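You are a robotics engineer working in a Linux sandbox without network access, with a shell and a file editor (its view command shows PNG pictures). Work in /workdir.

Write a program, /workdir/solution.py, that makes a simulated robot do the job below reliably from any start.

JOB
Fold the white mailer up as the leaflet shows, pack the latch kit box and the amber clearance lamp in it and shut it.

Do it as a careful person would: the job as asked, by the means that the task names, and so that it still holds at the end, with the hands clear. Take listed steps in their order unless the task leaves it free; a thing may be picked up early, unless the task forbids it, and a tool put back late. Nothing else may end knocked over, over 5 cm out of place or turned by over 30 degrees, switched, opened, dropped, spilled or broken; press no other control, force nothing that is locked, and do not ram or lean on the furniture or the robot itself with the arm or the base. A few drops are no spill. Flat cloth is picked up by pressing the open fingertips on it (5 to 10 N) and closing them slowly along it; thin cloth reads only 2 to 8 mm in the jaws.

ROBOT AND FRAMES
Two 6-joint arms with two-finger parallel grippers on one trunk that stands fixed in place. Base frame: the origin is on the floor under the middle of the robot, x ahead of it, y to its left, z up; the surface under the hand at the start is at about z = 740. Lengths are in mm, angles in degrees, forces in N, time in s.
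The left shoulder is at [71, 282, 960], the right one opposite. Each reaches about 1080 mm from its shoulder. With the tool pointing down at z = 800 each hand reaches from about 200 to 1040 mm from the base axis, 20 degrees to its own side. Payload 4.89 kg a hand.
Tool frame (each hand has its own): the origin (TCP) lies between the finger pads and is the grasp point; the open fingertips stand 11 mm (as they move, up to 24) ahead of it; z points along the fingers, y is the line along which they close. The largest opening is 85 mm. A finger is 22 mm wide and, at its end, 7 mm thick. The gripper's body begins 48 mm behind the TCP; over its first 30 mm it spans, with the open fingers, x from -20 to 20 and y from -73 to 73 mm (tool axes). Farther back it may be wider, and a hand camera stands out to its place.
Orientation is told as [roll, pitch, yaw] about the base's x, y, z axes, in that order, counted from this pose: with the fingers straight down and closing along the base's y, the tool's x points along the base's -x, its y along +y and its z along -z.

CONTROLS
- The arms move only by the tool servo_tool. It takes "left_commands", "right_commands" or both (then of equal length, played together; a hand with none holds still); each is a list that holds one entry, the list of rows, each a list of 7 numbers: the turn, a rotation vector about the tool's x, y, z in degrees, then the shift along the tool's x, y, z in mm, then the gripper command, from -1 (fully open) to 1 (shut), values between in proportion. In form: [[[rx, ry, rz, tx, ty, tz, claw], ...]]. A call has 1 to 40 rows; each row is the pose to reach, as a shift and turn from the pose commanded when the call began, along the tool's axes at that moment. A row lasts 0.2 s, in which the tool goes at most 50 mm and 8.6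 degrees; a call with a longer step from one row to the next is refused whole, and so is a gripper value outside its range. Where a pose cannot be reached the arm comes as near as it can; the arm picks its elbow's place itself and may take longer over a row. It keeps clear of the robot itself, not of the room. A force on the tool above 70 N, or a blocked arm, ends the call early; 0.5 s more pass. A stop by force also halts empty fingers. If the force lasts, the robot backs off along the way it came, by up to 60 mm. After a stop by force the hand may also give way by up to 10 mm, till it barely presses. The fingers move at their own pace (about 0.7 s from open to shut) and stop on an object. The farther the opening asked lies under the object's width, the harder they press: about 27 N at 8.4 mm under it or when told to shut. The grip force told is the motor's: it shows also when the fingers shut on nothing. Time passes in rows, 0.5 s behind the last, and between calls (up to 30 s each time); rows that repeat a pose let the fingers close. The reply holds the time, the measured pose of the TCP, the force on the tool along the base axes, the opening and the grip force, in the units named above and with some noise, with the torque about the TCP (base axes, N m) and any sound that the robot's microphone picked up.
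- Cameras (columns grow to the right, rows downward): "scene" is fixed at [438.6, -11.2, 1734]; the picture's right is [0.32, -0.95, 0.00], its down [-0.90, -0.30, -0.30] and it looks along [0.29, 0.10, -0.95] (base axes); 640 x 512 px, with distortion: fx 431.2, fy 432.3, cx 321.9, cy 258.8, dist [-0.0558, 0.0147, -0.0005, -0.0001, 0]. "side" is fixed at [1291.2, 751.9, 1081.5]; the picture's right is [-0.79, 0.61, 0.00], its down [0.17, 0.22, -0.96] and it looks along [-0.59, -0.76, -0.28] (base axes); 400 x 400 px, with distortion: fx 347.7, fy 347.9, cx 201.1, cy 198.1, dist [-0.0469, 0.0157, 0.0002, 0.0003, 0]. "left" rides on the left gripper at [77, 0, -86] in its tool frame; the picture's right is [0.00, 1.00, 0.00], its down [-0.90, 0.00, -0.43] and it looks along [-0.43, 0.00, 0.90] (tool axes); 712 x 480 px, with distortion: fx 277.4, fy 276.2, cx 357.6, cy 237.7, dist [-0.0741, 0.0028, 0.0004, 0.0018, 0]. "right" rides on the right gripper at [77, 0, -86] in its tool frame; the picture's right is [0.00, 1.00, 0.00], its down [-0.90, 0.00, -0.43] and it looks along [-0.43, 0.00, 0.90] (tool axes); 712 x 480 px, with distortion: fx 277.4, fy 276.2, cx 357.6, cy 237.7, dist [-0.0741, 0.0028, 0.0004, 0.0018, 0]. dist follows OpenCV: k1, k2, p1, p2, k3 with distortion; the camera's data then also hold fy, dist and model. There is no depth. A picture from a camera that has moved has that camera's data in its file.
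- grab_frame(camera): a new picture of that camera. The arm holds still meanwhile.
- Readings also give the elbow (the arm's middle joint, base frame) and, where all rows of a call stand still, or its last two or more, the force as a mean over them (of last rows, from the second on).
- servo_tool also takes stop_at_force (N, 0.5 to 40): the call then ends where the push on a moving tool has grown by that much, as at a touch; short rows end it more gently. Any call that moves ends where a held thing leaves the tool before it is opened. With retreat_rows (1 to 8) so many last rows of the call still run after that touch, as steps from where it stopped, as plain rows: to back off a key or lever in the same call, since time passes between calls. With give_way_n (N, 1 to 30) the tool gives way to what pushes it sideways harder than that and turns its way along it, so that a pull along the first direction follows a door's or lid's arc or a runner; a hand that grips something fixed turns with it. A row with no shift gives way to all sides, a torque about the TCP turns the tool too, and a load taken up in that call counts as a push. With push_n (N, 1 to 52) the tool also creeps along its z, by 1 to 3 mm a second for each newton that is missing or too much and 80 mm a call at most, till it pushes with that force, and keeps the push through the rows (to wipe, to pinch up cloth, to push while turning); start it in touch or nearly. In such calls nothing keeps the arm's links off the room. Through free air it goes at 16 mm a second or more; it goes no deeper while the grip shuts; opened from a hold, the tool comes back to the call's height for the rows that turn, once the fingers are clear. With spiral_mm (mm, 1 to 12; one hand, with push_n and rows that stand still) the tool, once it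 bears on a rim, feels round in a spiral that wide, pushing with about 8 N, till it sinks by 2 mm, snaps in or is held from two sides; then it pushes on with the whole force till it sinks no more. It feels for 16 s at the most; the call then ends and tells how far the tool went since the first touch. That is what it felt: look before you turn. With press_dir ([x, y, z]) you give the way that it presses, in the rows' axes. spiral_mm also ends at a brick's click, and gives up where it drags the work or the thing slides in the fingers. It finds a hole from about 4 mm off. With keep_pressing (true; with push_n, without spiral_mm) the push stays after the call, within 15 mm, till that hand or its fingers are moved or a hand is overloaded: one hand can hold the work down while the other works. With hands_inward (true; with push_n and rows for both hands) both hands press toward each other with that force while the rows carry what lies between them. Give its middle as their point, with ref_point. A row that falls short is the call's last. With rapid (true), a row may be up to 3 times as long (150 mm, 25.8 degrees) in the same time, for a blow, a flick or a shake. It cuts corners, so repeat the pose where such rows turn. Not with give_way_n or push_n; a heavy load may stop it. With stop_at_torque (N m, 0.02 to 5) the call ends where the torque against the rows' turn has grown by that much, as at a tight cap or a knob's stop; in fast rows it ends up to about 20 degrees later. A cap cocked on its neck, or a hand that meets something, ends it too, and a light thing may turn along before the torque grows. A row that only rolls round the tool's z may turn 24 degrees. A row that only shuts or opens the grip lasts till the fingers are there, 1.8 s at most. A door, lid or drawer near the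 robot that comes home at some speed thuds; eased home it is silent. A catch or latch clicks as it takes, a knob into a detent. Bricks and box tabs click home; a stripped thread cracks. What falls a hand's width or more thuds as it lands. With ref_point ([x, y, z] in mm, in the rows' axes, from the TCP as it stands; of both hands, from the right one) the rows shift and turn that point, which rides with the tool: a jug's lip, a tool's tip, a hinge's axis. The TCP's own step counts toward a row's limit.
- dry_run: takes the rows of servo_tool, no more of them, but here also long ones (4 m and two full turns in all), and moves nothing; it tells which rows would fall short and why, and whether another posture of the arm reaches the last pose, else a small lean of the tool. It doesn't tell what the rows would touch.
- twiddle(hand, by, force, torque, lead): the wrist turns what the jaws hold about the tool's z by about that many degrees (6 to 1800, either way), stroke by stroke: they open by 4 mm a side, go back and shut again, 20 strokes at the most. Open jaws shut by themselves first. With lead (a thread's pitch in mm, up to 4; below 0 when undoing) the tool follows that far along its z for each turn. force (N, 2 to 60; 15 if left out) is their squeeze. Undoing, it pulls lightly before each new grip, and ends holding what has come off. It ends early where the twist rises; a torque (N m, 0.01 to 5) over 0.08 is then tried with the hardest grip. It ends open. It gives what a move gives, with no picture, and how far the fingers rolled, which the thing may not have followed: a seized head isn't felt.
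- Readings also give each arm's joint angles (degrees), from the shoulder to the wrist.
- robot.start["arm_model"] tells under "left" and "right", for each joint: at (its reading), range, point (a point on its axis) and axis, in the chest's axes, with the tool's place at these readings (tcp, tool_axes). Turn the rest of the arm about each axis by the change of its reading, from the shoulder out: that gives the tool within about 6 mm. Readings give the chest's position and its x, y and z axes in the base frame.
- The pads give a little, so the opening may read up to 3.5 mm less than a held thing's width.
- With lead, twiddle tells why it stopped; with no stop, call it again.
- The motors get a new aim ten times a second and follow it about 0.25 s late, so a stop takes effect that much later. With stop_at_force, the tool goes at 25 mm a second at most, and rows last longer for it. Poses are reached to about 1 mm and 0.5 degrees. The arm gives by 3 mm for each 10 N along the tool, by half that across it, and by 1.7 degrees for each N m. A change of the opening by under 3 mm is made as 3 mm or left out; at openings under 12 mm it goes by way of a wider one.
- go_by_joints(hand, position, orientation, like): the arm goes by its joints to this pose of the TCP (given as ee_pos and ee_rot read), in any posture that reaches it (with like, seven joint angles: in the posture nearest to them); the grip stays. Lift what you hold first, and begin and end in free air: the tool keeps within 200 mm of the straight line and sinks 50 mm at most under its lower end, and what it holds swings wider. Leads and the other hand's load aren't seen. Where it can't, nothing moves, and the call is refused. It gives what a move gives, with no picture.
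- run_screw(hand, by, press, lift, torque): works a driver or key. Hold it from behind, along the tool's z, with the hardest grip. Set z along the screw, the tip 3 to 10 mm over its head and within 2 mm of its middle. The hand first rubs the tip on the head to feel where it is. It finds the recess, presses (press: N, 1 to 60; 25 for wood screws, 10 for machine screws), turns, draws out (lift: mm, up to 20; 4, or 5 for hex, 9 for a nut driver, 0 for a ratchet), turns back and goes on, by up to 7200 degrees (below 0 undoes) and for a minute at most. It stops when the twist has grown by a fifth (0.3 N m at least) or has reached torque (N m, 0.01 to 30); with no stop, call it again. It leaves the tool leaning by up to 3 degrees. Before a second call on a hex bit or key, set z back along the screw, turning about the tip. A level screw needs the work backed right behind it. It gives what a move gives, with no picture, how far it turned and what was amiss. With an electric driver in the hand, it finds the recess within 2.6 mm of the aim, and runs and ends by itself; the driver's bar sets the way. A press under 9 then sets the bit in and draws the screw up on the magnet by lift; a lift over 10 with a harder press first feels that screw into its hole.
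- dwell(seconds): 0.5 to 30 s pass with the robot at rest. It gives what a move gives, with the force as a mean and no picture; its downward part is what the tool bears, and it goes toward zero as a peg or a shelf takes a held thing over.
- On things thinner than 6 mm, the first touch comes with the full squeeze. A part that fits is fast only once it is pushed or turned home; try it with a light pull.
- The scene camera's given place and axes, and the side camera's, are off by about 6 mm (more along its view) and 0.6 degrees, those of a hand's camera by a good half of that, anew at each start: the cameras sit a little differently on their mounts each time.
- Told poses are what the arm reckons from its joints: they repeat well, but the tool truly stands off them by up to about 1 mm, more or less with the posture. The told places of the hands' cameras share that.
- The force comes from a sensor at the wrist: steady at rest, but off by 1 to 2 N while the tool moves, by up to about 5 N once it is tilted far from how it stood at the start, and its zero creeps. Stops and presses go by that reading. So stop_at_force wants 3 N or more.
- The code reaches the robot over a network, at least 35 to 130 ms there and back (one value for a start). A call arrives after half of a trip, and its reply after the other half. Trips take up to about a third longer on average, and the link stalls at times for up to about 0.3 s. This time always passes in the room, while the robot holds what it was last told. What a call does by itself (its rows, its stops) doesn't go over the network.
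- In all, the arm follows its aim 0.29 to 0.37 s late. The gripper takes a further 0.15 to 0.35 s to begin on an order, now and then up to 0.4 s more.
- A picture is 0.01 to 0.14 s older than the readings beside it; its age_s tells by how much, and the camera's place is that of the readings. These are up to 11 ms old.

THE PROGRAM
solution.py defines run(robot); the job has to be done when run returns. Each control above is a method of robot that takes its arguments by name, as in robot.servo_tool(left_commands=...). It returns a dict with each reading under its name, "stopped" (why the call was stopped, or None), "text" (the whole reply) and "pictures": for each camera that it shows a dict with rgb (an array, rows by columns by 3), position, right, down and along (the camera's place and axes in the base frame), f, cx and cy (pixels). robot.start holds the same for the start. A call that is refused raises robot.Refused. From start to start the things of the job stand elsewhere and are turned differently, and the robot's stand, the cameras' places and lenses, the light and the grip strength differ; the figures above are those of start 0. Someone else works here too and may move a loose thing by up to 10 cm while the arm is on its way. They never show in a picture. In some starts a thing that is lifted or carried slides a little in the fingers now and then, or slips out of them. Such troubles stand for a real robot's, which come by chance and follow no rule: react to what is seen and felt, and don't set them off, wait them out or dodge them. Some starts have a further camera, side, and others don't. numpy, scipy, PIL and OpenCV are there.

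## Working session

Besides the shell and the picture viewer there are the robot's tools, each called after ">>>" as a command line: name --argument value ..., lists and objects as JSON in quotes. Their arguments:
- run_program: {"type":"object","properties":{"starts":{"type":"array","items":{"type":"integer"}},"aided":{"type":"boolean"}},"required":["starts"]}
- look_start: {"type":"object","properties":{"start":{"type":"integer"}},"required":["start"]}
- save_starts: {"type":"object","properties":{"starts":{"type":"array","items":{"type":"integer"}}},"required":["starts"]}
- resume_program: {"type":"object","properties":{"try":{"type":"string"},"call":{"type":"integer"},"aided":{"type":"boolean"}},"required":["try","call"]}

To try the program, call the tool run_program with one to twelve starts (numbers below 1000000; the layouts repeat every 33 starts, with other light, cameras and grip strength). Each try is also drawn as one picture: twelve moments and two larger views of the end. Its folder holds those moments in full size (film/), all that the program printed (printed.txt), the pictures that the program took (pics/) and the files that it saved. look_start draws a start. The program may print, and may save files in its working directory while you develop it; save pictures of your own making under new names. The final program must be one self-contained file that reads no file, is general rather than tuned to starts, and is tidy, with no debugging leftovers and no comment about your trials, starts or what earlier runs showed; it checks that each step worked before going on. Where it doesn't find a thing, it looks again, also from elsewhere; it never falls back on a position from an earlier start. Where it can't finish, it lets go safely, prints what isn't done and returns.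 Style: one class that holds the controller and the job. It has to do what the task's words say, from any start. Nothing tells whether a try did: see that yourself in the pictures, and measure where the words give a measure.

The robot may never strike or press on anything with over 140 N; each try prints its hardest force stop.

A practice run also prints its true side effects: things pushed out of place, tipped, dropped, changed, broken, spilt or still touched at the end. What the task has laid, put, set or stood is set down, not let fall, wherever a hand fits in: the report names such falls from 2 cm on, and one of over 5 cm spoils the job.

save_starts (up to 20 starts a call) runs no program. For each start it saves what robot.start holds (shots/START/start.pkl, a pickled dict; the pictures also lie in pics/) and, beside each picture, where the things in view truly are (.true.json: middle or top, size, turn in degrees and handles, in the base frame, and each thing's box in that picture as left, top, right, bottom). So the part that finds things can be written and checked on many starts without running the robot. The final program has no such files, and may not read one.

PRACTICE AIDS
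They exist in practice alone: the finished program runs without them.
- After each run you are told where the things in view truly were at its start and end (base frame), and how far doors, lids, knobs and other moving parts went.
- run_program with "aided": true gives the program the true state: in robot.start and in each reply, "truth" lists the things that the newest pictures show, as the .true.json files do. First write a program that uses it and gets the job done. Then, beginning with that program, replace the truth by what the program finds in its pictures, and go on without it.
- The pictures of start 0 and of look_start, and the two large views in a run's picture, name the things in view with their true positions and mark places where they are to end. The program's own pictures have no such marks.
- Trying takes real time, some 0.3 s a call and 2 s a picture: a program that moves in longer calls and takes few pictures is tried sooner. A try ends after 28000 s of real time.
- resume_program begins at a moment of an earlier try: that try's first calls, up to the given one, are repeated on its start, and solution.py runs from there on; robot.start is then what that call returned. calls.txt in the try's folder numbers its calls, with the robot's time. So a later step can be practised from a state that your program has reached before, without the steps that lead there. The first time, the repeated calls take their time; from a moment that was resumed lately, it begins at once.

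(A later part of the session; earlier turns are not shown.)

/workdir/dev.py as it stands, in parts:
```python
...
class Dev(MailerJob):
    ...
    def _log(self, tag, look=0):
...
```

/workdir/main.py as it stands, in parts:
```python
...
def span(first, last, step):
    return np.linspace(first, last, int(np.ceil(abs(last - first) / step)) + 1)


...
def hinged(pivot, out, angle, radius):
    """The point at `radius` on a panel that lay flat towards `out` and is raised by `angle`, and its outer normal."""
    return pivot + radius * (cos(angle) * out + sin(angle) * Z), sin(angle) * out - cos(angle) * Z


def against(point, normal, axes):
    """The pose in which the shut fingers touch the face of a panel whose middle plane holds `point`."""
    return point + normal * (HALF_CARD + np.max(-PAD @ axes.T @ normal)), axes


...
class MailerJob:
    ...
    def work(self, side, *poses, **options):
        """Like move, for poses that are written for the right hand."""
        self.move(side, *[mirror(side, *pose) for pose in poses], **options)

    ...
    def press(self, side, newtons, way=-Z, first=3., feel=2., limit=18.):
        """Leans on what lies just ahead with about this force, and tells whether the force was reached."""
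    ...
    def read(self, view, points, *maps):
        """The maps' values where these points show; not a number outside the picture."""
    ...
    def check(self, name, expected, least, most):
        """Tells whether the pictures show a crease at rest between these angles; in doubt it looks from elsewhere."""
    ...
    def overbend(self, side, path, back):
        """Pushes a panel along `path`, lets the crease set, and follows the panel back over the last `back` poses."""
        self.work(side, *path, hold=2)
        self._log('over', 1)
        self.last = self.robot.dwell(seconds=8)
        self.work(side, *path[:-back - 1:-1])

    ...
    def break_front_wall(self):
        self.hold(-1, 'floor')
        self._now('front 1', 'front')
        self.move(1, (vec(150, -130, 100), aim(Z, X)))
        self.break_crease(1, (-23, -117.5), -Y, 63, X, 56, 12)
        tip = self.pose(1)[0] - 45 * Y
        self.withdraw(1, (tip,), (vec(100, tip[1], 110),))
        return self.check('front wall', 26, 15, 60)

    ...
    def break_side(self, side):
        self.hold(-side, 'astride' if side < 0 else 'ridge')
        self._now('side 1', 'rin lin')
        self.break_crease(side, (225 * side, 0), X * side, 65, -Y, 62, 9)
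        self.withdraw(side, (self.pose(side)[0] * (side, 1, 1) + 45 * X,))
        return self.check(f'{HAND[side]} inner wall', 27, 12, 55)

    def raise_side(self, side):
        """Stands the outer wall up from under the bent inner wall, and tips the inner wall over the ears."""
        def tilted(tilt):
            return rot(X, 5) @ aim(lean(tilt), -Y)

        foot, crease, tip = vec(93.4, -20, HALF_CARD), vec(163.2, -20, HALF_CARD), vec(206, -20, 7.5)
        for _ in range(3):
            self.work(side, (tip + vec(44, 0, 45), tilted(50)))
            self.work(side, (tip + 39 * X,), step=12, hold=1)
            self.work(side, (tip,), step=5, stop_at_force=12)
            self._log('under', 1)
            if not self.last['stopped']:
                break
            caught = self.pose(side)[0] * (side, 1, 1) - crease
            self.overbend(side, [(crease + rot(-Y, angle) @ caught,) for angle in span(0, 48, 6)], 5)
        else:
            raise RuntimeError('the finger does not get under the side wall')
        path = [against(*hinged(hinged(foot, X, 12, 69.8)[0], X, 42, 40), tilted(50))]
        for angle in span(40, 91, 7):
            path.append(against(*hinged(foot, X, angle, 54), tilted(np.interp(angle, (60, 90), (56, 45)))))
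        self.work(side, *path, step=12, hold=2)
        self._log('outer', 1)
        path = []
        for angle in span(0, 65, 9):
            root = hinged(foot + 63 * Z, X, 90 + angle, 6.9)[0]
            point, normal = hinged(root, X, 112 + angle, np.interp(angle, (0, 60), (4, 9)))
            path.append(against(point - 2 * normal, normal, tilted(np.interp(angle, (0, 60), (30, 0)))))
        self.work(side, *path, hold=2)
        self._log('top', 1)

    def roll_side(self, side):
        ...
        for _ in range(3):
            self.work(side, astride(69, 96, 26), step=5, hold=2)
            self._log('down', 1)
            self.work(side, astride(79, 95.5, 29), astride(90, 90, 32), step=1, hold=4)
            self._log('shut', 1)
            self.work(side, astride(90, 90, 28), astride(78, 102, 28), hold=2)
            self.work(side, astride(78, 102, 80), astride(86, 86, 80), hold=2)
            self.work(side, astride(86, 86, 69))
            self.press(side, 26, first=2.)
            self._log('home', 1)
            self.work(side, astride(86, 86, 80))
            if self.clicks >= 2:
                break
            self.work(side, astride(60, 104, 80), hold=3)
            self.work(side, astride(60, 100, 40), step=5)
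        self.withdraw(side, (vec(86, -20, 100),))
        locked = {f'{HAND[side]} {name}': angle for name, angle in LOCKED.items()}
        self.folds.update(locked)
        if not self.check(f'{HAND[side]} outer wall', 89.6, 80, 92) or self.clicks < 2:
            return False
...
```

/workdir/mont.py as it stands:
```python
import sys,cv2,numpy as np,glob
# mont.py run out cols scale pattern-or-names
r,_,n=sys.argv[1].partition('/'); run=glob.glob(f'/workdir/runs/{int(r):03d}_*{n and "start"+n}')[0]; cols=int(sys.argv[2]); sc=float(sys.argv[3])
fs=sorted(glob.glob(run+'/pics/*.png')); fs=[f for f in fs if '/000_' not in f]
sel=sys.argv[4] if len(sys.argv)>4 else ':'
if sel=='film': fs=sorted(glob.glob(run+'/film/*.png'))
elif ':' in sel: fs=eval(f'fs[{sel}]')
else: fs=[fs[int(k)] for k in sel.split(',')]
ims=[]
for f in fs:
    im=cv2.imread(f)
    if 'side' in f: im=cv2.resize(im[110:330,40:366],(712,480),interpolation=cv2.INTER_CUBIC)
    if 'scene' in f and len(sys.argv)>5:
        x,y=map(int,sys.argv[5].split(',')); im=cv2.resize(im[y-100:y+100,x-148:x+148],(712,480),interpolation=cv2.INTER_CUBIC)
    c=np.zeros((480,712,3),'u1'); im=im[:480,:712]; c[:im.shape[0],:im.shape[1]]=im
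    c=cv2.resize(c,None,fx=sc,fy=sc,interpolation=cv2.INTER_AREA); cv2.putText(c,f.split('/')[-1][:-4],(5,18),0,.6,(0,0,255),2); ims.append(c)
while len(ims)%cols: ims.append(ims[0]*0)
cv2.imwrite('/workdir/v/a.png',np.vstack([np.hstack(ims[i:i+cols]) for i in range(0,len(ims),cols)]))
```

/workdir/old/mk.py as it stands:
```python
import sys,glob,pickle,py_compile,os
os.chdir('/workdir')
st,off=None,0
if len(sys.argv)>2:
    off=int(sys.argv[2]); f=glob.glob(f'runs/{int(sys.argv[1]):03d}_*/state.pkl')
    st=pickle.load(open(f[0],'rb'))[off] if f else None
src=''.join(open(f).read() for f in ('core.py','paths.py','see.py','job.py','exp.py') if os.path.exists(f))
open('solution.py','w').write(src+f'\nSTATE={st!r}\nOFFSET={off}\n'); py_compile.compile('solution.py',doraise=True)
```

```bash
cd /workdir; head -12 runs/045_start2/printed.txt | cut -c1-250; python3 mont.py 45 3 0.6 0:12
```

```text
== lock the left wall #270 t=501
   under l [-226.3  -19.8    8.2] F[-3.7  0.7 -0.1] g0.0 r [ 88.5 -18.4   3.9] F[ 0.2 -0.6  3.8] g69.6 LFear=87/82
   over l [-201.1  -20.    52.7] F[-4.9  0.2  0.8] g0.0 r [ 88.8 -18.3   2.5] F[ 2.2 -4.2 32.7] g72.5 LFear=87/82 LIwall=44/16 LWtop=12/0
   under l [-206.1  -20.1    6.7] F[-3.2  0.4 -0.5] g0.0 r [ 89.  -18.1   2.5] F[ 2.1 -4.9 33. ] g72.5 LFear=87/82 LIwall=25/16
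   outer l [-102.9  -19.3   64. ] F[-11.5  -2.2  21.3] g0.0 r [ 89.2 -17.9   2.6] F[ 2.6 -3.1 31.7] g72.5 Fwall=75/89 LBear=160/85 LFear=161/82 LOwall=70/0 LWtop=117/0
   top l [-78.3 -19.7  71.9] F[-0.7  0.6  6.8] g0.0 r [ 89.6 -17.8   2.5] F[ 1.9 -2.5 32.2] g72.5 Fwall=75/89 LBear=101/85 LFear=100/82 LIwall=30/16 LOwall=48/0 LWtop=85/0
   open l [-77.3 -20.8  70.7] F[-0.7 -0.2  0.4] g62.3 r [ 89.6 -17.7   2.5] F[ 1.8 -2.4 32. ] g72.5 Fwall=81/89 LBear=92/85 LFear=92/82 LIwall=28/16 LOwall=41/0 LWtop=76/0
   down l [-86.  -19.6  56. ] F[-11.7 -12.   63.7] g37.1 r [ 89.5 -17.6   2.4] F[ 1.7 -0.7 29.9] g72.8 Fwall=82/89 LBear=122/85 LFear=121/82 LIwall=-8/16 LOwall=46/0 LWtop=123/0
   shut l [-99.8 -19.4  50.8] F[-24.2  -8.7  40. ] g24.1 r [ 89.8 -17.5   2.3] F[ 1.5 -0.2 31.1] g72.8 Fwall=84/89 LBear=92/85 LFear=88/82 LIwall=-19/16 LOwall=26/0 LWtop=139/0
   !! stopped in row 3 (left hand): the held thing left the tool; the commanded pose is now the measured one
   home l [-85.9 -15.7  59.6] F[-0.7  7.6 18.3] g0.0 r [ 89.1 -17.3   2.3] F[ 2.3 -0.9 31.6] g73.1 LBear=92/85 LFear=93/82 LIwall=3/16 LOwall=23/0 LWtop=81/0
   down l [-82.2 -20.4  26.4] F[-0.5 -0.1 -0.3] g27.5 r [ 89.  -17.4   2.3] F[ 2.1 -1.5 32. ] g73.1 Bwall=83/90 Fwall=86/89 LBear=92/85 LFear=92/82 LIwall=3/16 LOwall=20/0 LWtop=79/0
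```

View /workdir/v/a.png

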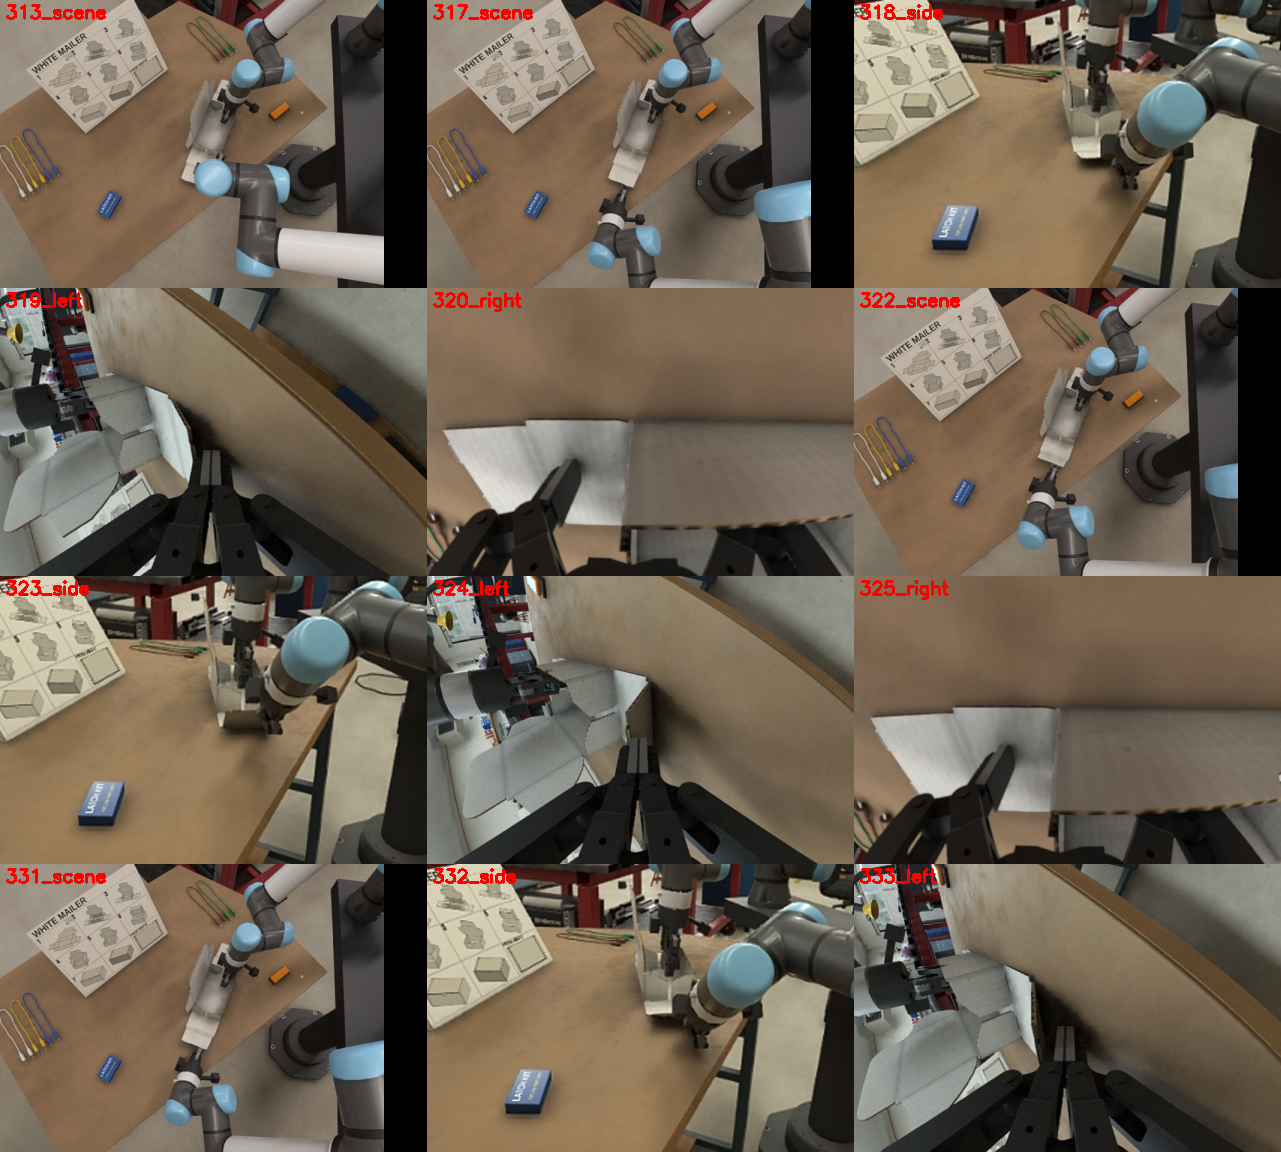

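```bash
cd /workdir; python3 - <<'E'
s=open('main.py').read()
old=s[s.index("        path = [against(*hinged(hinged(foot, X, 12, 69.8)"):s.index("        self._log('outer', 1)")]
new='''        path = [against(*hinged(hinged(foot, X, angle, 69.8)[0], X, angle + 36, 42 + angle / 10), tilted(50))
                for angle in span(0, 64, 8)]
        self.work(side, *path[:3], hold=2)
        self._log('swing', 1)
        self.overbend(side, path[3:], 6)
        self.work(side, path[2])
        self._log('swung', 1)
        path = [against(*hinged(foot, X, angle, 54), tilted(np.interp(angle, (60, 90), (56, 45))))
                for angle in span(21, 91, 7)]
        self.work(side, path[0], step=12, hold=2)
        self._log('below', 1)
        self.work(side, *path, step=12, hold=2)
'''
s=s.replace(old,new)
open('main.py','w').write(s)
E
python3 mk.py 43/2 "lock the left" to="lock the left" tries=1 look
```

```text
resume 043_start2 270 lock the left wall
```

>>> resume_program --try "043_start2" --call 270 --aided true

```text
start 2: the program ran to its end; ended at 616 s after 117 calls; force stops 0; side effects: ml box is still touched; ml box right side is still touched; picture: runs/046_start2/film.png
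truly, at the start (base frame, mm): white mailer middle [745.0, 240.0, 741.0], turned -131.0 degrees; latch kit box middle [983.0, 348.0, 749.0], turned -110.0 degrees; white mailer inside top [748.0, 237.0, 743.0], turned -131.0 degrees; amber clearance lamp middle [561.0, -103.0, 749.0], turned -145.0 degrees; brown bullet plug middle [656.0, -301.0, 746.0], turned 45.0 degrees; white mailer right inner wall middle [618.0, 93.0, 741.0], turned to 0.0 degrees (shut 90.0, open 0.0); brown bullet plug middle [634.0, -324.0, 746.0], turned 45.0 degrees; white mailer right front ear middle [607.0, 209.0, 741.0], turned to -0.0 degrees (shut 90.0, open 0.0); green bullet plug middle [617.0, -340.0, 746.0], turned 45.0 degrees; white mailer front wall middle [681.0, 296.0, 741.0], turned to 0.0 degrees (shut 90.0, open 0.0); white mailer right wall top middle [640.0, 119.0, 741.0], turned to 0.0 degrees (shut 90.0, open 0.0); green bullet plug middle [595.0, -363.0, 746.0], turned 45.0 degrees; white mailer right back ear middle [734.0, 99.0, 741.0], turned to 0.0 degrees (shut 90.0, open 0.0); white mailer right outer wall middle [663.0, 146.0, 741.0], turned to -0.0 degrees (shut 90.0, open 0.0); white mailer left front ear middle [756.0, 381.0, 741.0], turned to -0.0 degrees (shut 90.0, open 0.0); white mailer right lid wing middle [804.0, 49.0, 741.0], turned to 0.0 degrees (shut 90.0, open 0.0)
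truly, at the end (base frame, mm): white mailer middle [639.0, 21.0, 741.0], turned -105.0 degrees; latch kit box middle [983.0, 348.0, 749.0], turned -110.0 degrees; white mailer inside top [643.0, 20.0, 743.0], turned -105.0 degrees; amber clearance lamp middle [390.0, -89.0, 749.0], turned -134.0 degrees; white mailer right front ear middle [587.0, -60.0, 772.0], turned to 84.4 degrees (shut 90.0, open 0.0); white mailer right outer wall middle [608.0, -100.0, 741.0], turned to -0.0 degrees (shut 90.0, open 0.0); white mailer right back ear middle [646.0, -75.0, 772.0], turned to 87.1 degrees (shut 90.0, open 0.0); white mailer right wall top middle [599.0, -133.0, 741.0], turned to 0.5 degrees (shut 90.0, open 0.0); white mailer front wall middle [587.0, 35.0, 773.0], turned to 89.6 degrees (shut 90.0, open 0.0); white mailer right inner wall middle [590.0, -166.0, 742.0], turned to -0.0 degrees (shut 90.0, open 0.0); white mailer back wall middle [692.0, 7.0, 773.0], turned to 89.4 degrees (shut 90.0, open 0.0); white mailer right lid wing middle [672.0, -96.0, 857.0], turned to 1.0 degrees (shut 90.0, open 0.0); white mailer lid middle [699.0, 6.0, 857.0], turned to -6.8 degrees (shut 90.0, open 0.0); white mailer left lid wing middle [725.0, 108.0, 857.0], turned to 1.2 degrees (shut 90.0, open 0.0); white mailer left wall top middle [662.0, 109.0, 804.0], turned to 93.6 degrees (shut 90.0, open 0.0); white mailer left inner wall middle [661.0, 105.0, 773.0], turned to 85.7 degrees (shut 90.0, open 0.0)
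truly, parts that move: white mailer right inner wall turns from 90 (shut) to 0 (open) degrees: 0 at the start, 0 to 0 on the way, -0 at the end; white mailer right front ear turns from 90 (shut) to 0 (open) degrees: -0 at the start, -0 to 84.5 on the way, 84.4 at the end; white mailer front wall turns from 90 (shut) to 0 (open) degrees: 0 at the start, 0 to 90.3 on the way, 89.6 at the end; white mailer right wall top turns from 90 (shut) to 0 (open) degrees: 0 at the start, 0 to 0.5 on the way, 0.5 at the end; white mailer right back ear turns from 90 (shut) to 0 (open) degrees: 0 at the start, 0 to 87.2 on the way, 87.1 at the end; white mailer right outer wall turns from 90 (shut) to 0 (open) degrees: -0 at the start, -0 to 0.2 on the way, -0 at the end; white mailer left front ear turns from 90 (shut) to 0 (open) degrees: -0 at the start, -0 to 90.1 on the way, 89.5 at the end; white mailer right lid wing turns from 90 (shut) to 0 (open) degrees: 0 at the start, 0 to 1.2 on the way, 1 at the end
    8.3] F[-3.8  0.8  0.1] g0.0 r [ 88.7 -18.4   3.8] F[ 0.2 -0.6  3.8] g69.6 LFear=87/82
   over l [-200.8  -20.3   52.7] F[-5.7 -0.4  1.1] g0.0 r [ 88.9 -17.8   1.9] F[ 2.7 -5.  31.8] g73.7 LFear=87/82 LIwall=45/16 LWtop=12/0
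   under l [-205.9  -20.5    6.9] F[-3.1  0.7 -0.4] g0.0 r [ 88.9 -17.6   1.8] F[ 1.1 -5.1 32.9] g73.7 LFear=87/82 LIwall=25/16
   swing l [-197.6  -20.1   46.4] F[-2.7  0.2 -0.9] g0.0 r [ 88.9 -17.6   1.8] F[ 1.4 -4.9 33.2] g73.7 LFear=87/82 LIwall=33/16 LOwall=13/0 LWtop=6/0
   over l [-120.   -20.3  112.2] F[-3.6  0.3 -0.7] g0.0 r [ 88.9 -17.6   1.8] F[ 1.4 -4.8 32.7] g73.7 LFear=87/82 LIwall=36/16 LOwall=59/0 LWtop=8/0
   swung l [-197.2  -20.1   46.5] F[-2.3  0.4 -0.2] g0.0 r [ 88.8 -17.5   1.8] F[ 1.5 -4.6 32.9] g73.7 LFear=87/82 LIwall=24/16 LOwall=31/0
   below l [-149.7  -19.9    5.9] F[-4.1  0.7  1.6] g0.0 r [ 88.8 -17.4   1.8] F[ 1.2 -4.4 32.6] g73.7 LFear=87/82 LIwall=25/16 LOwall=34/0
   outer l [-98.7 -19.9  55.1] F[-3.8  0.4 -1.1] g0.0 r [ 88.9 -17.4   1.8] F[ 1.3 -4.1 32.4] g73.7 LBear=89/85 LFear=89/82 LIwall=23/16 LOwall=89/0
   top l [-78.4 -19.5  71.2] F[-3.2  0.8  5. ] g0.0 r [ 88.9 -17.3   1.8] F[ 1.1 -4.2 32.2] g73.7 LBear=90/85 LFear=90/82 LIwall=40/16 LOwall=90/0 LWtop=49/0
   open l [-77.  -20.3  70.4] F[-0.6  0.6  0.6] g62.1 r [ 88.9 -17.3   1.8] F[ 1.2 -4.1 32.4] g73.7 LBear=89/85 LFear=89/82 LIwall=40/16 LOwall=80/0 LWtop=60/0
   down l [-82.  -20.3  25.8] F[ 0.8 -1.1  0.9] g27.3 r [ 88.9 -17.3   1.8] F[ 1.1 -3.9 32.4] g73.7 LBear=90/85 LFear=90/82 LIwall=58/16 LOwall=90/0 LWtop=98/0
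   shut l [-89.6 -19.6  29.6] F[ 1.  -1.8 -4.1] g9.3 r [ 88.8 -17.2   2.1] F[ 1.  -3.6 32. ] g73.7 LBear=90/85 LFear=90/82 LIwall=111/16 LOwall=90/0 LWtop=69/0
   home l [-86.3 -19.7  68.3] F[-1.8 -4.7 27.3] g0.0 r [ 88.9 -17.1   2.2] F[ 1.  -2.3 31.3] g73.1 LBear=90/85 LFear=90/82 LIwall=109/16 LOwall=90/0 LWtop=70/0
   down l [-82.7 -20.   25. ] F[-0.7 -0.1 -0.3] g26.7 r [ 88.8 -17.    2.1] F[ 1.1 -2.9 32.3] g73.7 LFear=90/82 LIwall=109/16 LOwall=90/0 LWtop=69/0
   shut l [-89.7 -19.7  30. ] F[ 1.1 -1.1 -0.2] g9.3 r [ 88.6 -16.8   2.1] F[ 0.7 -2.4 32.3] g73.7 LBear=90/85 LFear=90/82 LIwall=111/16 LOwall=90/0 LWtop=69/0
   ** heard: click, click
   home l [-83.8 -19.2  63.9] F[ 4.7 -3.6 23.1] g0.0 r [ 88.9 -16.7   2.2] F[ 0.7 -1.3 30.8] g73.1 LBear=90/85 LFear=90/82 LIwall=86/16 LOwall=90/0 LWtop=95/0
   scan left outer wall: 87.0 lead 10 true None 
The mailer is folded, packed and shut.
== END #387 t=614
== END #387 t=614
```

```bash
cd /workdir; python3 - <<'E'
s=open('main.py').read()
s=s.replace("X * side, 65, -Y, 62, 9)","X * side, 65, -Y, 58, 9)")
s=s.replace("inner wall', 27, 12, 55)","inner wall', 23, 12, 55)")
s=s.replace("""            self.press(side, 26, first=2.)
""","""            self.press(side, 26, first=2.)
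            if self.clicks < 2:
                self.press(side, 14, limit=6.)
""")
s=s.replace("""        self._log('swing', 1)
""","").replace("""        self.work(side, *path[:3], hold=2)
        self.overbend(side, path[3:], 6)
        self.work(side, path[2])
        self._log('swung', 1)
""","""        self.overbend(side, path, 7)
""").replace("""        self.work(side, path[0], step=12, hold=2)
        self._log('below', 1)
""","")
s=s.replace("check('front wall', 26, 15, 60)","check('front wall', 26, 19, 60)")
open('main.py','w').write(s)
E
sed -n '/def raise_side/,/def roll_side/p' main.py; python3 mk.py tries=3
```

```text
    def raise_side(self, side):
        """Stands the outer wall up from under the bent inner wall, and tips the inner wall over the ears."""
        def tilted(tilt):
            return rot(X, 5) @ aim(lean(tilt), -Y)

        foot, crease, tip = vec(93.4, -20, HALF_CARD), vec(163.2, -20, HALF_CARD), vec(206, -20, 7.5)
        for _ in range(3):
            self.work(side, (tip + vec(44, 0, 45), tilted(50)))
            self.work(side, (tip + 39 * X,), step=12, hold=1)
            self.work(side, (tip,), step=5, stop_at_force=12)
            self._log('under', 1)
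            if not self.last['stopped']:
                break
            caught = self.pose(side)[0] * (side, 1, 1) - crease
            self.overbend(side, [(crease + rot(-Y, angle) @ caught,) for angle in span(0, 48, 6)], 5)
        else:
            raise RuntimeError('the finger does not get under the side wall')
        path = [against(*hinged(hinged(foot, X, angle, 69.8)[0], X, angle + 36, 42 + angle / 10), tilted(50))
                for angle in span(0, 64, 8)]
        self.overbend(side, path, 7)
        path = [against(*hinged(foot, X, angle, 54), tilted(np.interp(angle, (60, 90), (56, 45))))
                for angle in span(21, 91, 7)]
        self.work(side, *path, step=12, hold=2)
        self._log('outer', 1)
        path = []
        for angle in span(0, 65, 9):
            root = hinged(foot + 63 * Z, X, 90 + angle, 6.9)[0]
            point, normal = hinged(root, X, 112 + angle, np.interp(angle, (0, 60), (4, 9)))
            path.append(against(point - 2 * normal, normal, tilted(np.interp(angle, (0, 60), (30, 0)))))
        self.work(side, *path, hold=2)
        self._log('top', 1)

    def roll_side(self, side):
```

>>> run_program --starts '[20,22,29,35]' --aided true

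```text
start 20: the program ran to its end; ended at 69 s after 42 calls; force stops 0; side effects: none; picture: runs/047_start20/film.png
truly, at the start (base frame, mm): white mailer middle [734.0, 103.0, 741.0], turned 171.0 degrees; latch kit box middle [967.0, 336.0, 749.0], turned -128.0 degrees; white mailer inside top [733.0, 99.0, 743.0], turned 171.0 degrees; amber clearance lamp middle [505.0, -126.0, 749.0], turned -148.0 degrees; white mailer tuck flap middle [693.0, -144.0, 741.0], turned to -0.0 degrees (shut 90.0, open 0.0); brown bullet plug middle [656.0, -372.0, 746.0], turned 45.0 degrees; brown bullet plug middle [634.0, -395.0, 746.0], turned 45.0 degrees; white mailer lid middle [706.0, -65.0, 741.0], turned to -0.0 degrees (shut 90.0, open 0.0); white mailer right lid wing middle [602.0, -48.0, 741.0], turned to 0.0 degrees (shut 90.0, open 0.0); green bullet plug middle [617.0, -411.0, 746.0], turned 45.0 degrees; green bullet plug middle [595.0, -434.0, 746.0], turned 45.0 degrees; white mailer right front ear middle [635.0, 204.0, 741.0], turned to -0.0 degrees (shut 90.0, open 0.0); white mailer left lid wing middle [810.0, -82.0, 741.0], turned to 0.0 degrees (shut 90.0, open 0.0); white mailer front wall middle [747.0, 187.0, 741.0], turned to 0.0 degrees (shut 90.0, open 0.0); white mailer back wall middle [720.0, 18.0, 741.0], turned to -0.0 degrees (shut 90.0, open 0.0); white mailer right back ear middle [608.0, 38.0, 741.0], turned to 0.0 degrees (shut 90.0, open 0.0)
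truly, at the end (base frame, mm): white mailer middle [734.0, 103.0, 741.0], turned 171.0 degrees; latch kit box middle [967.0, 336.0, 749.0], turned -128.0 degrees; white mailer inside top [733.0, 99.0, 743.0], turned 171.0 degrees; amber clearance lamp middle [408.0, -92.0, 749.0], turned -136.0 degrees; white mailer right inner wall middle [542.0, 134.0, 741.0], turned to 0.0 degrees (shut 90.0, open 0.0); white mailer right wall top middle [576.0, 129.0, 741.0], turned to 0.0 degrees (shut 90.0, open 0.0); white mailer right outer wall middle [610.0, 123.0, 741.0], turned to -0.0 degrees (shut 90.0, open 0.0); white mailer right front ear middle [635.0, 204.0, 741.0], turned to -0.0 degrees (shut 90.0, open 0.0); green bullet plug middle [595.0, -434.0, 746.0], turned 45.0 degrees; green bullet plug middle [617.0, -411.0, 746.0], turned 45.0 degrees; brown bullet plug middle [634.0, -395.0, 746.0], turned 45.0 degrees; white mailer right back ear middle [608.0, 38.0, 741.0], turned to 0.0 degrees (shut 90.0, open 0.0); brown bullet plug middle [656.0, -372.0, 746.0], turned 45.0 degrees; white mailer right lid wing middle [602.0, -48.0, 741.0], turned to 0.0 degrees (shut 90.0, open 0.0); green test lead middle [696.0, -512.0, 742.0]; white mailer front wall middle [747.0, 187.0, 741.0], turned to 0.0 degrees (shut 90.0, open 0.0)
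truly, parts that move: white mailer tuck flap turns from 90 (shut) to 0 (open) degrees: -0 at the start, -0 to -0 on the way, -0 at the end; white mailer lid turns from 90 (shut) to 0 (open) degrees: -0 at the start, -0 to -0 on the way, -0 at the end; white mailer right lid wing turns from 90 (shut) to 0 (open) degrees: 0 at the start, 0 to 0 on the way, 0 at the end; white mailer right front ear turns from 90 (shut) to 0 (open) degrees: -0 at the start, -0 to -0 on the way, -0 at the end; white mailer left lid wing turns from 90 (shut) to 0 (open) degrees: 0 at the start, 0 to 0 on the way, 0 at the end; white mailer front wall turns from 90 (shut) to 0 (open) degrees: 0 at the start, 0 to 0 on the way, 0 at the end; white mailer back wall turns from 90 (shut) to 0 (open) degrees: -0 at the start, -0 to -0 on the way, -0 at the end; white mailer right back ear turns from 90 (shut) to 0 (open) degrees: 0 at the start, 0 to 0 on the way, 0 at the end
y 34.0 mm and 5.0 degrees)
Trouble: a pose is out of reach
   at play:214 < both:239 < find:571 < clear_lamp:611 < attempt:1048
   trouble l [-134.4  -68.8  263.9] F[-0.  -0.5  0.6] g75.3 r [231.6  48.1 263.8] F[ 0.   0.5 -0.1] g75.6 
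   ** left hand out of reach, approached as far as the arm can: row 1 (row 1: joint 3 at its end (1 is at the shoulder); short by 36.0 mm and 0.0 degrees)
Trouble while backing off: a pose is out of reach
  FAILED clear_lamp ()
   ** left hand out of reach, approached as far as the arm can: row 16 (row 16: joint 3 at its end (1 is at the shoulder); short by 19.0 mm and 3.0 degrees)
Trouble: a pose is out of reach
   at play:214 < both:239 < find:571 < clear_lamp:607 < attempt:1048
   trouble l [-103.1  -16.3  351.2] F[-0.2  0.1  1.2] g80.5 r [225.9  80.9 266.6] F[ 0.2  0.6 -0.5] g80.5 
   ** left hand out of reach, approached as far as the arm can: row 1 (row 1: joint 3 at its end (1 is at the shoulder); short by 36.0 mm and 0.0 degrees)
Trouble while backing off: a pose is out of reach
  FAILED clear_lamp ()
   !! stopped in row 11 (left hand): the arm was blocked (arm near the other arm); the commanded pose is now the measured one
   ** left hand out of reach, approached as far as the arm can: row 11 (row 11: the arm would meet the other arm; short by 27.0 mm and 4.0 degrees)
   ** right hand out of reach, approached as far as the arm can: row 11 (row 11: the arm would meet the other arm; short by 23.0 mm and 4.0 degrees)
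Trouble: stopped in row 11 (left hand): the arm was blocked (arm near the other arm); the commanded pose is now the measured one
   at play:225 < both:239 < find:571 < clear_lamp:607 < attempt:1048
   trouble l [164.   17.8 343.6] F[-1.6  1.1  0.8] g55.1 r [150.6 337.8 280.5] F[-0.7  0.8 -1.3] g55.1 
   ** left hand out of reach, approached as far as the arm can: row 23 (row 23: joint 3 at its end (1 is at the shoulder); short by 3.0 mm and 7.0 degrees)
Trouble while backing off: a pose is out of reach
  FAILED clear_lamp ()
Not done: lay the lamp aside, lay the blank ready, check the cameras, raise the back wall, bend the front wall, raise the front wall, fold the right back ear, fold the right front ear, fold the left back ear, fold the left front ear, square the front wall, square the back wall, bend the left wall, lock the left wall, bend the right wall, lock the right wall, pack the latch kit box, pack the amber clearance lamp, fold the right wing, fold the left wing, fold the tuck flap, shut the lid

start 22: the program ran to its end; ended at 129 s after 91 calls; force stops 0; side effects: none; picture: runs/047_start22/film.png
truly, at the start (base frame, mm): white mailer middle [793.0, 167.0, 741.0], turned -145.0 degrees; latch kit box middle [1063.0, 346.0, 749.0], turned -121.0 degrees; white mailer inside top [795.0, 163.0, 743.0], turned -145.0 degrees; amber clearance lamp middle [589.0, -37.0, 749.0], turned -138.0 degrees; white mailer right inner wall middle [633.0, 56.0, 741.0], turned to 0.0 degrees (shut 90.0, open 0.0); white mailer right front ear middle [651.0, 171.0, 741.0], turned to -0.0 degrees (shut 90.0, open 0.0); white mailer right wall top middle [661.0, 75.0, 741.0], turned to 0.0 degrees (shut 90.0, open 0.0); brown bullet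 plug middle [727.0, -301.0, 746.0], turned 45.0 degrees; brown bullet plug middle [704.0, -324.0, 746.0], turned 45.0 degrees; white mailer front wall middle [744.0, 237.0, 741.0], turned to 0.0 degrees (shut 90.0, open 0.0); green bullet plug middle [688.0, -340.0, 746.0], turned 45.0 degrees; green bullet plug middle [665.0, -363.0, 746.0], turned 45.0 degrees; white mailer right back ear middle [747.0, 33.0, 741.0], turned to 0.0 degrees (shut 90.0, open 0.0); white mailer right outer wall middle [690.0, 95.0, 741.0], turned to -0.0 degrees (shut 90.0, open 0.0); white mailer right lid wing middle [803.0, -33.0, 741.0], turned to 0.0 degrees (shut 90.0, open 0.0); white mailer left front ear middle [838.0, 301.0, 741.0], turned to -0.0 degrees (shut 90.0, open 0.0)
truly, at the end (base frame, mm): white mailer middle [793.0, 167.0, 741.0], turned -145.0 degrees; latch kit box middle [1063.0, 346.0, 749.0], turned -121.0 degrees; white mailer inside top [795.0, 163.0, 743.0], turned -145.0 degrees; amber clearance lamp middle [589.0, -37.0, 749.0], turned -138.0 degrees; white mailer right front ear middle [651.0, 171.0, 741.0], turned to -0.0 degrees (shut 90.0, open 0.0); green bullet plug middle [665.0, -363.0, 746.0], turned 45.0 degrees; green bullet plug middle [688.0, -340.0, 746.0], turned 45.0 degrees; brown bullet plug middle [704.0, -324.0, 746.0], turned 45.0 degrees; white mailer right inner wall middle [633.0, 56.0, 741.0], turned to 0.0 degrees (shut 90.0, open 0.0); white mailer front wall middle [744.0, 237.0, 741.0], turned to 0.0 degrees (shut 90.0, open 0.0); white mailer right wall top middle [661.0, 75.0, 741.0], turned to 0.0 degrees (shut 90.0, open 0.0); white mailer right outer wall middle [690.0, 95.0, 741.0], turned to -0.0 degrees (shut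 90.0, open 0.0); brown bullet plug middle [727.0, -301.0, 746.0], turned 45.0 degrees
truly, parts that move: white mailer right inner wall turns from 90 (shut) to 0 (open) degrees: 0 at the start, 0 to 0 on the way, 0 at the end; white mailer right front ear turns from 90 (shut) to 0 (open) degrees: -0 at the start, -0 to -0 on the way, -0 at the end; white mailer right wall top turns from 90 (shut) to 0 (open) degrees: 0 at the start, 0 to 0 on the way, 0 at the end; white mailer front wall turns from 90 (shut) to 0 (open) degrees: 0 at the start, 0 to 0 on the way, 0 at the end; white mailer right back ear turns from 90 (shut) to 0 (open) degrees: 0 at the start, 0 to 0 on the way, 0 at the end; white mailer right outer wall turns from 90 (shut) to 0 (open) degrees: -0 at the start, -0 to -0 on the way, -0 at the end; white mailer right lid wing turns from 90 (shut) to 0 (open) degrees: 0 at the start, 0 to 0 on the way, 0 at the end; white mailer left front ear turns from 90 (shut) to 0 (open) degrees: -0 at the start, -0 to -0 on the way, -0 at the end
  trouble l [ 111.5 -462.   260.2] F[-0.2  0.2 -0.1] g0.0 r [645.2 213.6 259.7] F[-0.3 -0.3  0. ] g0.0 
   ** left hand out of reach, approached as far as the arm can: row 23 (row 23: joint 3 at its end (1 is at the shoulder); short by 3.0 mm and 6.0 degrees)
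Trouble while backing off: a pose is out of reach
  FAILED clear_lamp ()
   seen amber clearance lamp (array([284.7,  50.3]), np.float64(8.1)) true (array([294. ,  41.3,   9. ]), np.float64(7.0), 0)
   seen amber clearance lamp (array([284.6,  50.6]), np.float64(6.3)) true (array([294. ,  41.3,   9. ]), np.float64(7.0), 0)
   seen amber clearance lamp (array([284.6,  50.6]), np.float64(6.3)) true (array([294. ,  41.3,   9. ]), np.float64(7.0), 0)
   seen amber clearance lamp (array([284.6,  50.6]), np.float64(6.3)) true (array([294. ,  41.3,   9. ]), np.float64(7.0), 0)
Trouble: the amber clearance lamp is not seen well enough
   at pick:883 < clear_lamp:608 < attempt:1048
   trouble l [ 231.7 -343.1  241.7] F[-0.1 -0.4  0.1] g0.0 r [645.8 213.5 259.9] F[-0.2 -0.2  0. ] g0.0 
  FAILED clear_lamp ()
   seen amber clearance lamp (array([284.6,  50.6]), np.float64(6.3)) true (array([294. ,  41.3,   9. ]), np.float64(7.0), 0)
   seen amber clearance lamp (array([284.6,  50.6]), np.float64(6.3)) true (array([294. ,  41.3,   9. ]), np.float64(7.0), 0)
   seen amber clearance lamp (array([284.6,  50.6]), np.float64(6.3)) true (array([294. ,  41.3,   9. ]), np.float64(7.0), 0)
   seen amber clearance lamp (array([284.5,  50.6]), np.float64(6.3)) true (array([294. ,  41.3,   9. ]), np.float64(7.0), 0)
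Trouble: the amber clearance lamp is not seen well enough
   at pick:883 < clear_lamp:608 < attempt:1048
   trouble l [ 111.8 -461.2  258.5] F[0.2 0.6 0.2] g0.0 r [646.2 212.8 259.6] F[-0.7 -0.3 -0.1] g0.0 
   ** left hand out of reach, approached as far as the arm can: row 23 (row 23: joint 3 at its end (1 is at the shoulder); short by 3.0 mm and 6.0 degrees)
Trouble while backing off: a pose is out of reach
  FAILED clear_lamp ()
Not done: lay the lamp aside, lay the blank ready, check the cameras, raise the back wall, bend the front wall, raise the front wall, fold the right back ear, fold the right front ear, fold the left back ear, fold the left front ear, square the front wall, square the back wall, bend the left wall, lock the left wall, bend the right wall, lock the right wall, pack the latch kit box, pack the amber clearance lamp, fold the right wing, fold the left wing, fold the tuck flap, shut the lid

start 29: the program ran to its end; ended at 989 s after 526 calls; force stops 0; side effects: none; picture: runs/047_start29/film.png
truly, at the start (base frame, mm): white mailer middle [711.0, 226.0, 741.0], turned -122.0 degrees; latch kit box middle [1018.0, 436.0, 749.0], turned -141.0 degrees; white mailer inside top [714.0, 224.0, 743.0], turned -122.0 degrees; amber clearance lamp middle [517.0, 9.0, 749.0], turned -130.0 degrees; white mailer right inner wall middle [609.0, 60.0, 741.0], turned to 0.0 degrees (shut 90.0, open 0.0); brown bullet plug middle [656.0, -231.0, 746.0], turned 45.0 degrees; white mailer right wall top middle [627.0, 90.0, 741.0], turned to 0.0 degrees (shut 90.0, open 0.0); brown bullet plug middle [634.0, -253.0, 746.0], turned 45.0 degrees; white mailer right back ear middle [723.0, 85.0, 741.0], turned to 0.0 degrees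 (shut 90.0, open 0.0); white mailer right lid wing middle [800.0, 47.0, 741.0], turned to 0.0 degrees (shut 90.0, open 0.0); green bullet plug middle [617.0, -270.0, 746.0], turned 45.0 degrees; white mailer right outer wall middle [645.0, 119.0, 741.0], turned to -0.0 degrees (shut 90.0, open 0.0); white mailer front wall middle [638.0, 270.0, 741.0], turned to 0.0 degrees (shut 90.0, open 0.0); green bullet plug middle [595.0, -292.0, 746.0], turned 45.0 degrees; white mailer left front ear middle [699.0, 367.0, 741.0], turned to -0.0 degrees (shut 90.0, open 0.0); white mailer right front ear middle [580.0, 173.0, 741.0], turned to -0.0 degrees (shut 90.0, open 0.0)
truly, at the end (base frame, mm): white mailer middle [597.0, 53.0, 741.0], turned -105.0 degrees; latch kit box middle [616.0, 92.0, 752.0], turned 164.0 degrees; white mailer inside top [600.0, 52.0, 743.0], turned -105.0 degrees; amber clearance lamp middle [593.0, 29.0, 752.0], turned 165.0 degrees; green bullet plug middle [595.0, -292.0, 746.0], turned 45.0 degrees; green bullet plug middle [617.0, -270.0, 746.0], turned 45.0 degrees; brown bullet plug middle [634.0, -253.0, 746.0], turned 45.0 degrees; brown bullet plug middle [656.0, -231.0, 746.0], turned 45.0 degrees; green test lead middle [696.0, -370.0, 742.0]; white mailer left wall top middle [620.0, 140.0, 804.0], turned to 93.1 degrees (shut 90.0, open 0.0); white mailer left front ear middle [591.0, 148.0, 772.0], turned to 89.5 degrees (shut 90.0, open 0.0); brown test lead middle [735.0, -332.0, 742.0]; white mailer right wall top middle [573.0, -34.0, 804.0], turned to 92.9 degrees (shut 90.0, open 0.0)
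truly, parts that move: white mailer right inner wall turns from 90 (shut) to 0 (open) degrees: 0 at the start, 0 to 109.1 on the way, 86.4 at the end; white mailer right wall top turns from 90 (shut) to 0 (open) degrees: 0 at the start, 0 to 98.1 on the way, 92.9 at the end; white mailer right back ear turns from 90 (shut) to 0 (open) degrees: 0 at the start, -48.5 to 147.8 on the way, 89.5 at the end; white mailer right lid wing turns from 90 (shut) to 0 (open) degrees: 0 at the start, 0 to 157.4 on the way, 93.1 at the end; white mailer right outer wall turns from 90 (shut) to 0 (open) degrees: -0 at the start, -0.5 to 90.4 on the way, 89.6 at the end; white mailer front wall turns from 90 (shut) to 0 (open) degrees: 0 at the start, 0 to 151.2 on the way, 89.4 at the end; white mailer left front ear turns from 90 (shut) to 0 (open) degrees: -0 at the start, -38.5 to 146.5 on the way, 89.5 at the end; white mailer right front ear turns from 90 (shut) to 0 (open) degrees: -0 at the start, -38.5 to 144.8 on the way, 89.5 at the end
tch kit box (array([-18.7, -18.3]), np.float64(90.0)) true (array([-17.6, -14.9,  89.1]), np.float64(90.1), 1)
   down l [-18.2   7.6  12.8] F[-0.9 -0.   0.9] g48.0 
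   seen latch kit box (array([-42.5,  10. ]), np.float64(90.0)) true (array([-42.3,   7.4,  12.1]), np.float64(89.1), 0)
== pack the amber clearance lamp #401 t=752
   seen amber clearance lamp (array([ 174.3, -210. ]), np.float64(156.8)) true (array([ 173.8, -209.8,    9.1]), np.float64(157.1), 0)
   grip r [ 174.2 -210.3    7.4] F[0.7 0.5 0.1] g36.0 
   seen amber clearance lamp (array([ 24.2, -13.8]), np.float64(90.0)) true (array([ 24.6, -15.1,  92.1]), np.float64(90.0), 0)
   down r [24.4  1.2 10.2] F[-0.4 -0.1  1.1] g36.0 
   seen amber clearance lamp (array([25.5,  2.5]), np.float64(90.0)) true (array([24. ,  2.3, 12.1]), np.float64(90.0), 0)
== fold the right wing #424 t=785
   held l [-98.  -12.8  62.4] F[-3.1 -2.3 24.3] g51.5 
   over l [-97.3 -13.2  61.7] F[-3.1 -2.2 24.1] g51.5 r [ 43.5  32.3 114.8] F[ 1.8 -1.5  0.6] g0.0 
   scan right wing: 92.5 lead 25 true 93.3 
== fold the left wing #448 t=826
   !! stopped in row 3 (left hand): the held thing left the tool; the commanded pose is now the measured one
   held r [ 96.1 -14.   63.1] F[ 2.5 -2.3 22.5] g50.8 
   over l [-43.5  32.2 114.4] F[-2.4 -1.1  0.7] g0.0 r [ 96.  -13.8  62.6] F[ 2.3 -2.8 21.9] g50.8 
   scan left wing: 92.5 lead 10 true 95.2 
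== fold the tuck flap #473 t=872
   pinched l [-35.4  69.5 193.6] F[-1.6  0.8  1.6] g3.1 r [ 97.1 -14.6  62.5] F[ 2.8 -3.  20.7] g50.8 
   over l [-35.   60.5 174.8] F[ 1.7 -3.6  3.9] g3.1 r [ 97.  -14.2  62.2] F[ 2.1 -1.8 20.5] g50.8 
   scan tuck flap: 20.0 lead -0 true 48.9 
   scan tuck flap: 50.0 lead 50 true 48.9 
== shut the lid #487 t=914
   !! stopped in row 3 (right hand): the held thing left the tool; the commanded pose is now the measured one
   held r [ 96.8 -13.3  62.4] F[ 2.9 -2.1 23.1] g51.5 
   down l [-14.7  64.2 162.7] F[ 0.  -0.5  6.5] g71.3 r [ 97.1 -13.3  62.4] F[ 2.7 -2.  22.5] g51.5 
   in l [-14.8  -4.2  71.8] F[ 0.9  5.  10. ] g79.0 r [ 97.3 -13.2  62.3] F[ 3.4 -2.1 22.6] g51.5 
   low l [-15.  -15.6  64.6] F[-0.5 -0.   5.8] g85.2 r [ 97.3 -13.2  62.2] F[ 3.5 -2.  21.9] g51.5 
   pressed l [-17.1 -37.9  61.6] F[-1.9 -2.  17.4] g0.0 r [ 97.3 -13.2  62.2] F[ 3.6 -1.7 21.3] g51.5 
   !! stopped in row 3 (right hand): the held thing left the tool; the commanded pose is now the measured one
   scan lid: 92.0 lead 30 true None 
The mailer is folded, packed and shut.

start 35: the program ran to its end; ended at 1101 s after 601 calls; force stops 0; side effects: none; picture: runs/047_start35/film.png
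truly, at the start (base frame, mm): white mailer middle [745.0, 240.0, 741.0], turned -131.0 degrees; latch kit box middle [983.0, 348.0, 749.0], turned -110.0 degrees; white mailer inside top [748.0, 237.0, 743.0], turned -131.0 degrees; amber clearance lamp middle [561.0, -103.0, 749.0], turned -145.0 degrees; white mailer front wall middle [681.0, 296.0, 741.0], turned to 0.0 degrees (shut 90.0, open 0.0); white mailer left front ear middle [756.0, 381.0, 741.0], turned to -0.0 degrees (shut 90.0, open 0.0); white mailer right inner wall middle [618.0, 93.0, 741.0], turned to 0.0 degrees (shut 90.0, open 0.0); white mailer right front ear middle [607.0, 209.0, 741.0], turned to -0.0 degrees (shut 90.0, open 0.0); white mailer right wall top middle [640.0, 119.0, 741.0], turned to 0.0 degrees (shut 90.0, open 0.0); white mailer right outer wall middle [663.0, 146.0, 741.0], turned to -0.0 degrees (shut 90.0, open 0.0); white mailer right back ear middle [734.0, 99.0, 741.0], turned to 0.0 degrees (shut 90.0, open 0.0); white mailer left outer wall middle [827.0, 334.0, 741.0], turned to -0.0 degrees (shut 90.0, open 0.0); brown bullet plug middle [656.0, -301.0, 746.0], turned 45.0 degrees; white mailer left wall top middle [850.0, 361.0, 741.0], turned to 0.0 degrees (shut 90.0, open 0.0); brown bullet plug middle [634.0, -324.0, 746.0], turned 45.0 degrees; white mailer right lid wing middle [804.0, 49.0, 741.0], turned to 0.0 degrees (shut 90.0, open 0.0)
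truly, at the end (base frame, mm): white mailer middle [638.0, 21.0, 741.0], turned -104.0 degrees; latch kit box middle [647.0, 62.0, 752.0], turned 166.0 degrees; white mailer inside top [642.0, 20.0, 743.0], turned -104.0 degrees; amber clearance lamp middle [634.0, -3.0, 752.0], turned 166.0 degrees; green bullet plug middle [595.0, -363.0, 746.0], turned 45.0 degrees; green bullet plug middle [617.0, -340.0, 746.0], turned 45.0 degrees; brown bullet plug middle [634.0, -324.0, 746.0], turned 45.0 degrees; brown bullet plug middle [656.0, -301.0, 746.0], turned 45.0 degrees; green test lead middle [696.0, -441.0, 742.0]; brown test lead middle [734.0, -402.0, 742.0]; white mailer right wall top middle [616.0, -66.0, 804.0], turned to 92.8 degrees (shut 90.0, open 0.0); white mailer right front ear middle [586.0, -59.0, 772.0], turned to 89.5 degrees (shut 90.0, open 0.0)
truly, parts that move: white mailer front wall turns from 90 (shut) to 0 (open) degrees: 0 at the start, -0.1 to 149.8 on the way, 89.4 at the end; white mailer left front ear turns from 90 (shut) to 0 (open) degrees: -0 at the start, -33 to 146.6 on the way, 89.5 at the end; white mailer right inner wall turns from 90 (shut) to 0 (open) degrees: 0 at the start, 0 to 110.4 on the way, 86.6 at the end; white mailer right front ear turns from 90 (shut) to 0 (open) degrees: -0 at the start, -33 to 145.3 on the way, 89.5 at the end; white mailer right wall top turns from 90 (shut) to 0 (open) degrees: 0 at the start, -0.1 to 98.3 on the way, 92.8 at the end; white mailer right outer wall turns from 90 (shut) to 0 (open) degrees: -0 at the start, -0.3 to 90.4 on the way, 89.6 at the end; white mailer right back ear turns from 90 (shut) to 0 (open) degrees: 0 at the start, -54.5 to 148.2 on the way, 89.5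 at the end; white mailer left outer wall turns from 90 (shut) to 0 (open) degrees: -0 at the start, -0.1 to 90.4 on the way, 89.6 at the end
  5.5] F[-0.6  2.1 -1.3] g48.0 
   seen latch kit box (array([-18. ,  -8.2]), np.float64(90.0)) true (array([-18.7, -13.3,  95.6]), np.float64(90.5), 0)
   down l [-17.7  -2.9   7.2] F[-1.9  0.4  0.8] g48.0 
   seen latch kit box (array([-41.5,   2.5]), np.float64(90.0)) true (array([-42.4,  -0.5,  12.6]), np.float64(90.5), 0)
== pack the amber clearance lamp #479 t=879
   seen amber clearance lamp (array([ 165.1, -230.6]), np.float64(149.0)) true (array([ 163.9, -229.6,    9.6]), np.float64(150.5), 0)
   grip r [ 165.  -231.1    7.4] F[-0.4  0.5  0.8] g36.0 
   seen amber clearance lamp (array([ 23.4, -13.9]), np.float64(90.0)) true (array([ 23.4, -16.2,  93.6]), np.float64(90.3), 0)
   down r [23.9  1.5  9.6] F[0.1 0.1 1.1] g36.0 
   seen amber clearance lamp (array([24.5,  1. ]), np.float64(90.0)) true (array([23.1,  2.2, 12.6]), np.float64(90.3), 0)
== fold the right wing #502 t=910
   held l [-97.4 -13.2  61.5] F[-1.6 -2.2 23.3] g52.0 
   over l [-97.5 -13.   60.9] F[-1.9 -3.3 22.4] g52.0 r [ 43.   32.4 114.5] F[ 0.9 -0.7  0.1] g0.0 
   scan right wing: 92.5 lead 24 true 93.8 
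== fold the left wing #526 t=950
   !! stopped in row 3 (left hand): the held thing left the tool; the commanded pose is now the measured one
   held r [ 96.8 -14.3  62.4] F[ 2.  -1.5 23.1] g52.0 
   over l [-44.2  32.7 113.4] F[-3.2 -1.3  1.3] g0.0 r [ 97.3 -14.5  61.9] F[ 2.  -2.3 22.6] g52.0 
   scan left wing: 92.5 lead 10 true 94.5 
== fold the tuck flap #551 t=996
   pinched l [-35.6  72.8 193.6] F[-1.4  1.7 -1.2] g3.2 r [ 98.1 -15.1  61.7] F[ 2.3 -2.  21.4] g52.0 
   over l [-35.4  63.5 173.7] F[-4.  -2.   4.4] g3.2 r [ 98.1 -14.9  61.5] F[ 1.8 -0.9 20.7] g52.0 
   scan tuck flap: 52.5 lead 21 true 49.7 
== shut the lid #562 t=1030
   !! stopped in row 4 (right hand): the held thing left the tool; the commanded pose is now the measured one
   held r [ 96.6 -14.   63.2] F[-0.6 -1.6 24. ] g51.6 
   down l [-14.7  63.5 161.7] F[-2.5  0.7  4. ] g70.4 r [ 96.9 -14.1  62.9] F[ 1.  -1.3 23.4] g52.0 
   in l [-14.4  -4.3  71.5] F[-1.9  4.9  8.1] g79.6 r [ 97.1 -13.6  62.4] F[ 1.5 -1.8 21.5] g52.0 
   low l [-14.6 -15.7  64.6] F[-1.6  3.   4.8] g86.0 r [ 97.3 -13.5  62.3] F[ 1.6 -1.4 21.3] g52.0 
   pressed l [-17.8 -37.7  61.2] F[-2.2 -1.7 14.9] g0.0 r [ 97.3 -13.6  62.2] F[ 1.2 -1.1 21. ] g52.0 
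   !! stopped in row 4 (right hand): the held thing left the tool; the commanded pose is now the measured one
   scan lid: 92.0 lead 59 true None 
The mailer is folded, packed and shut.
```

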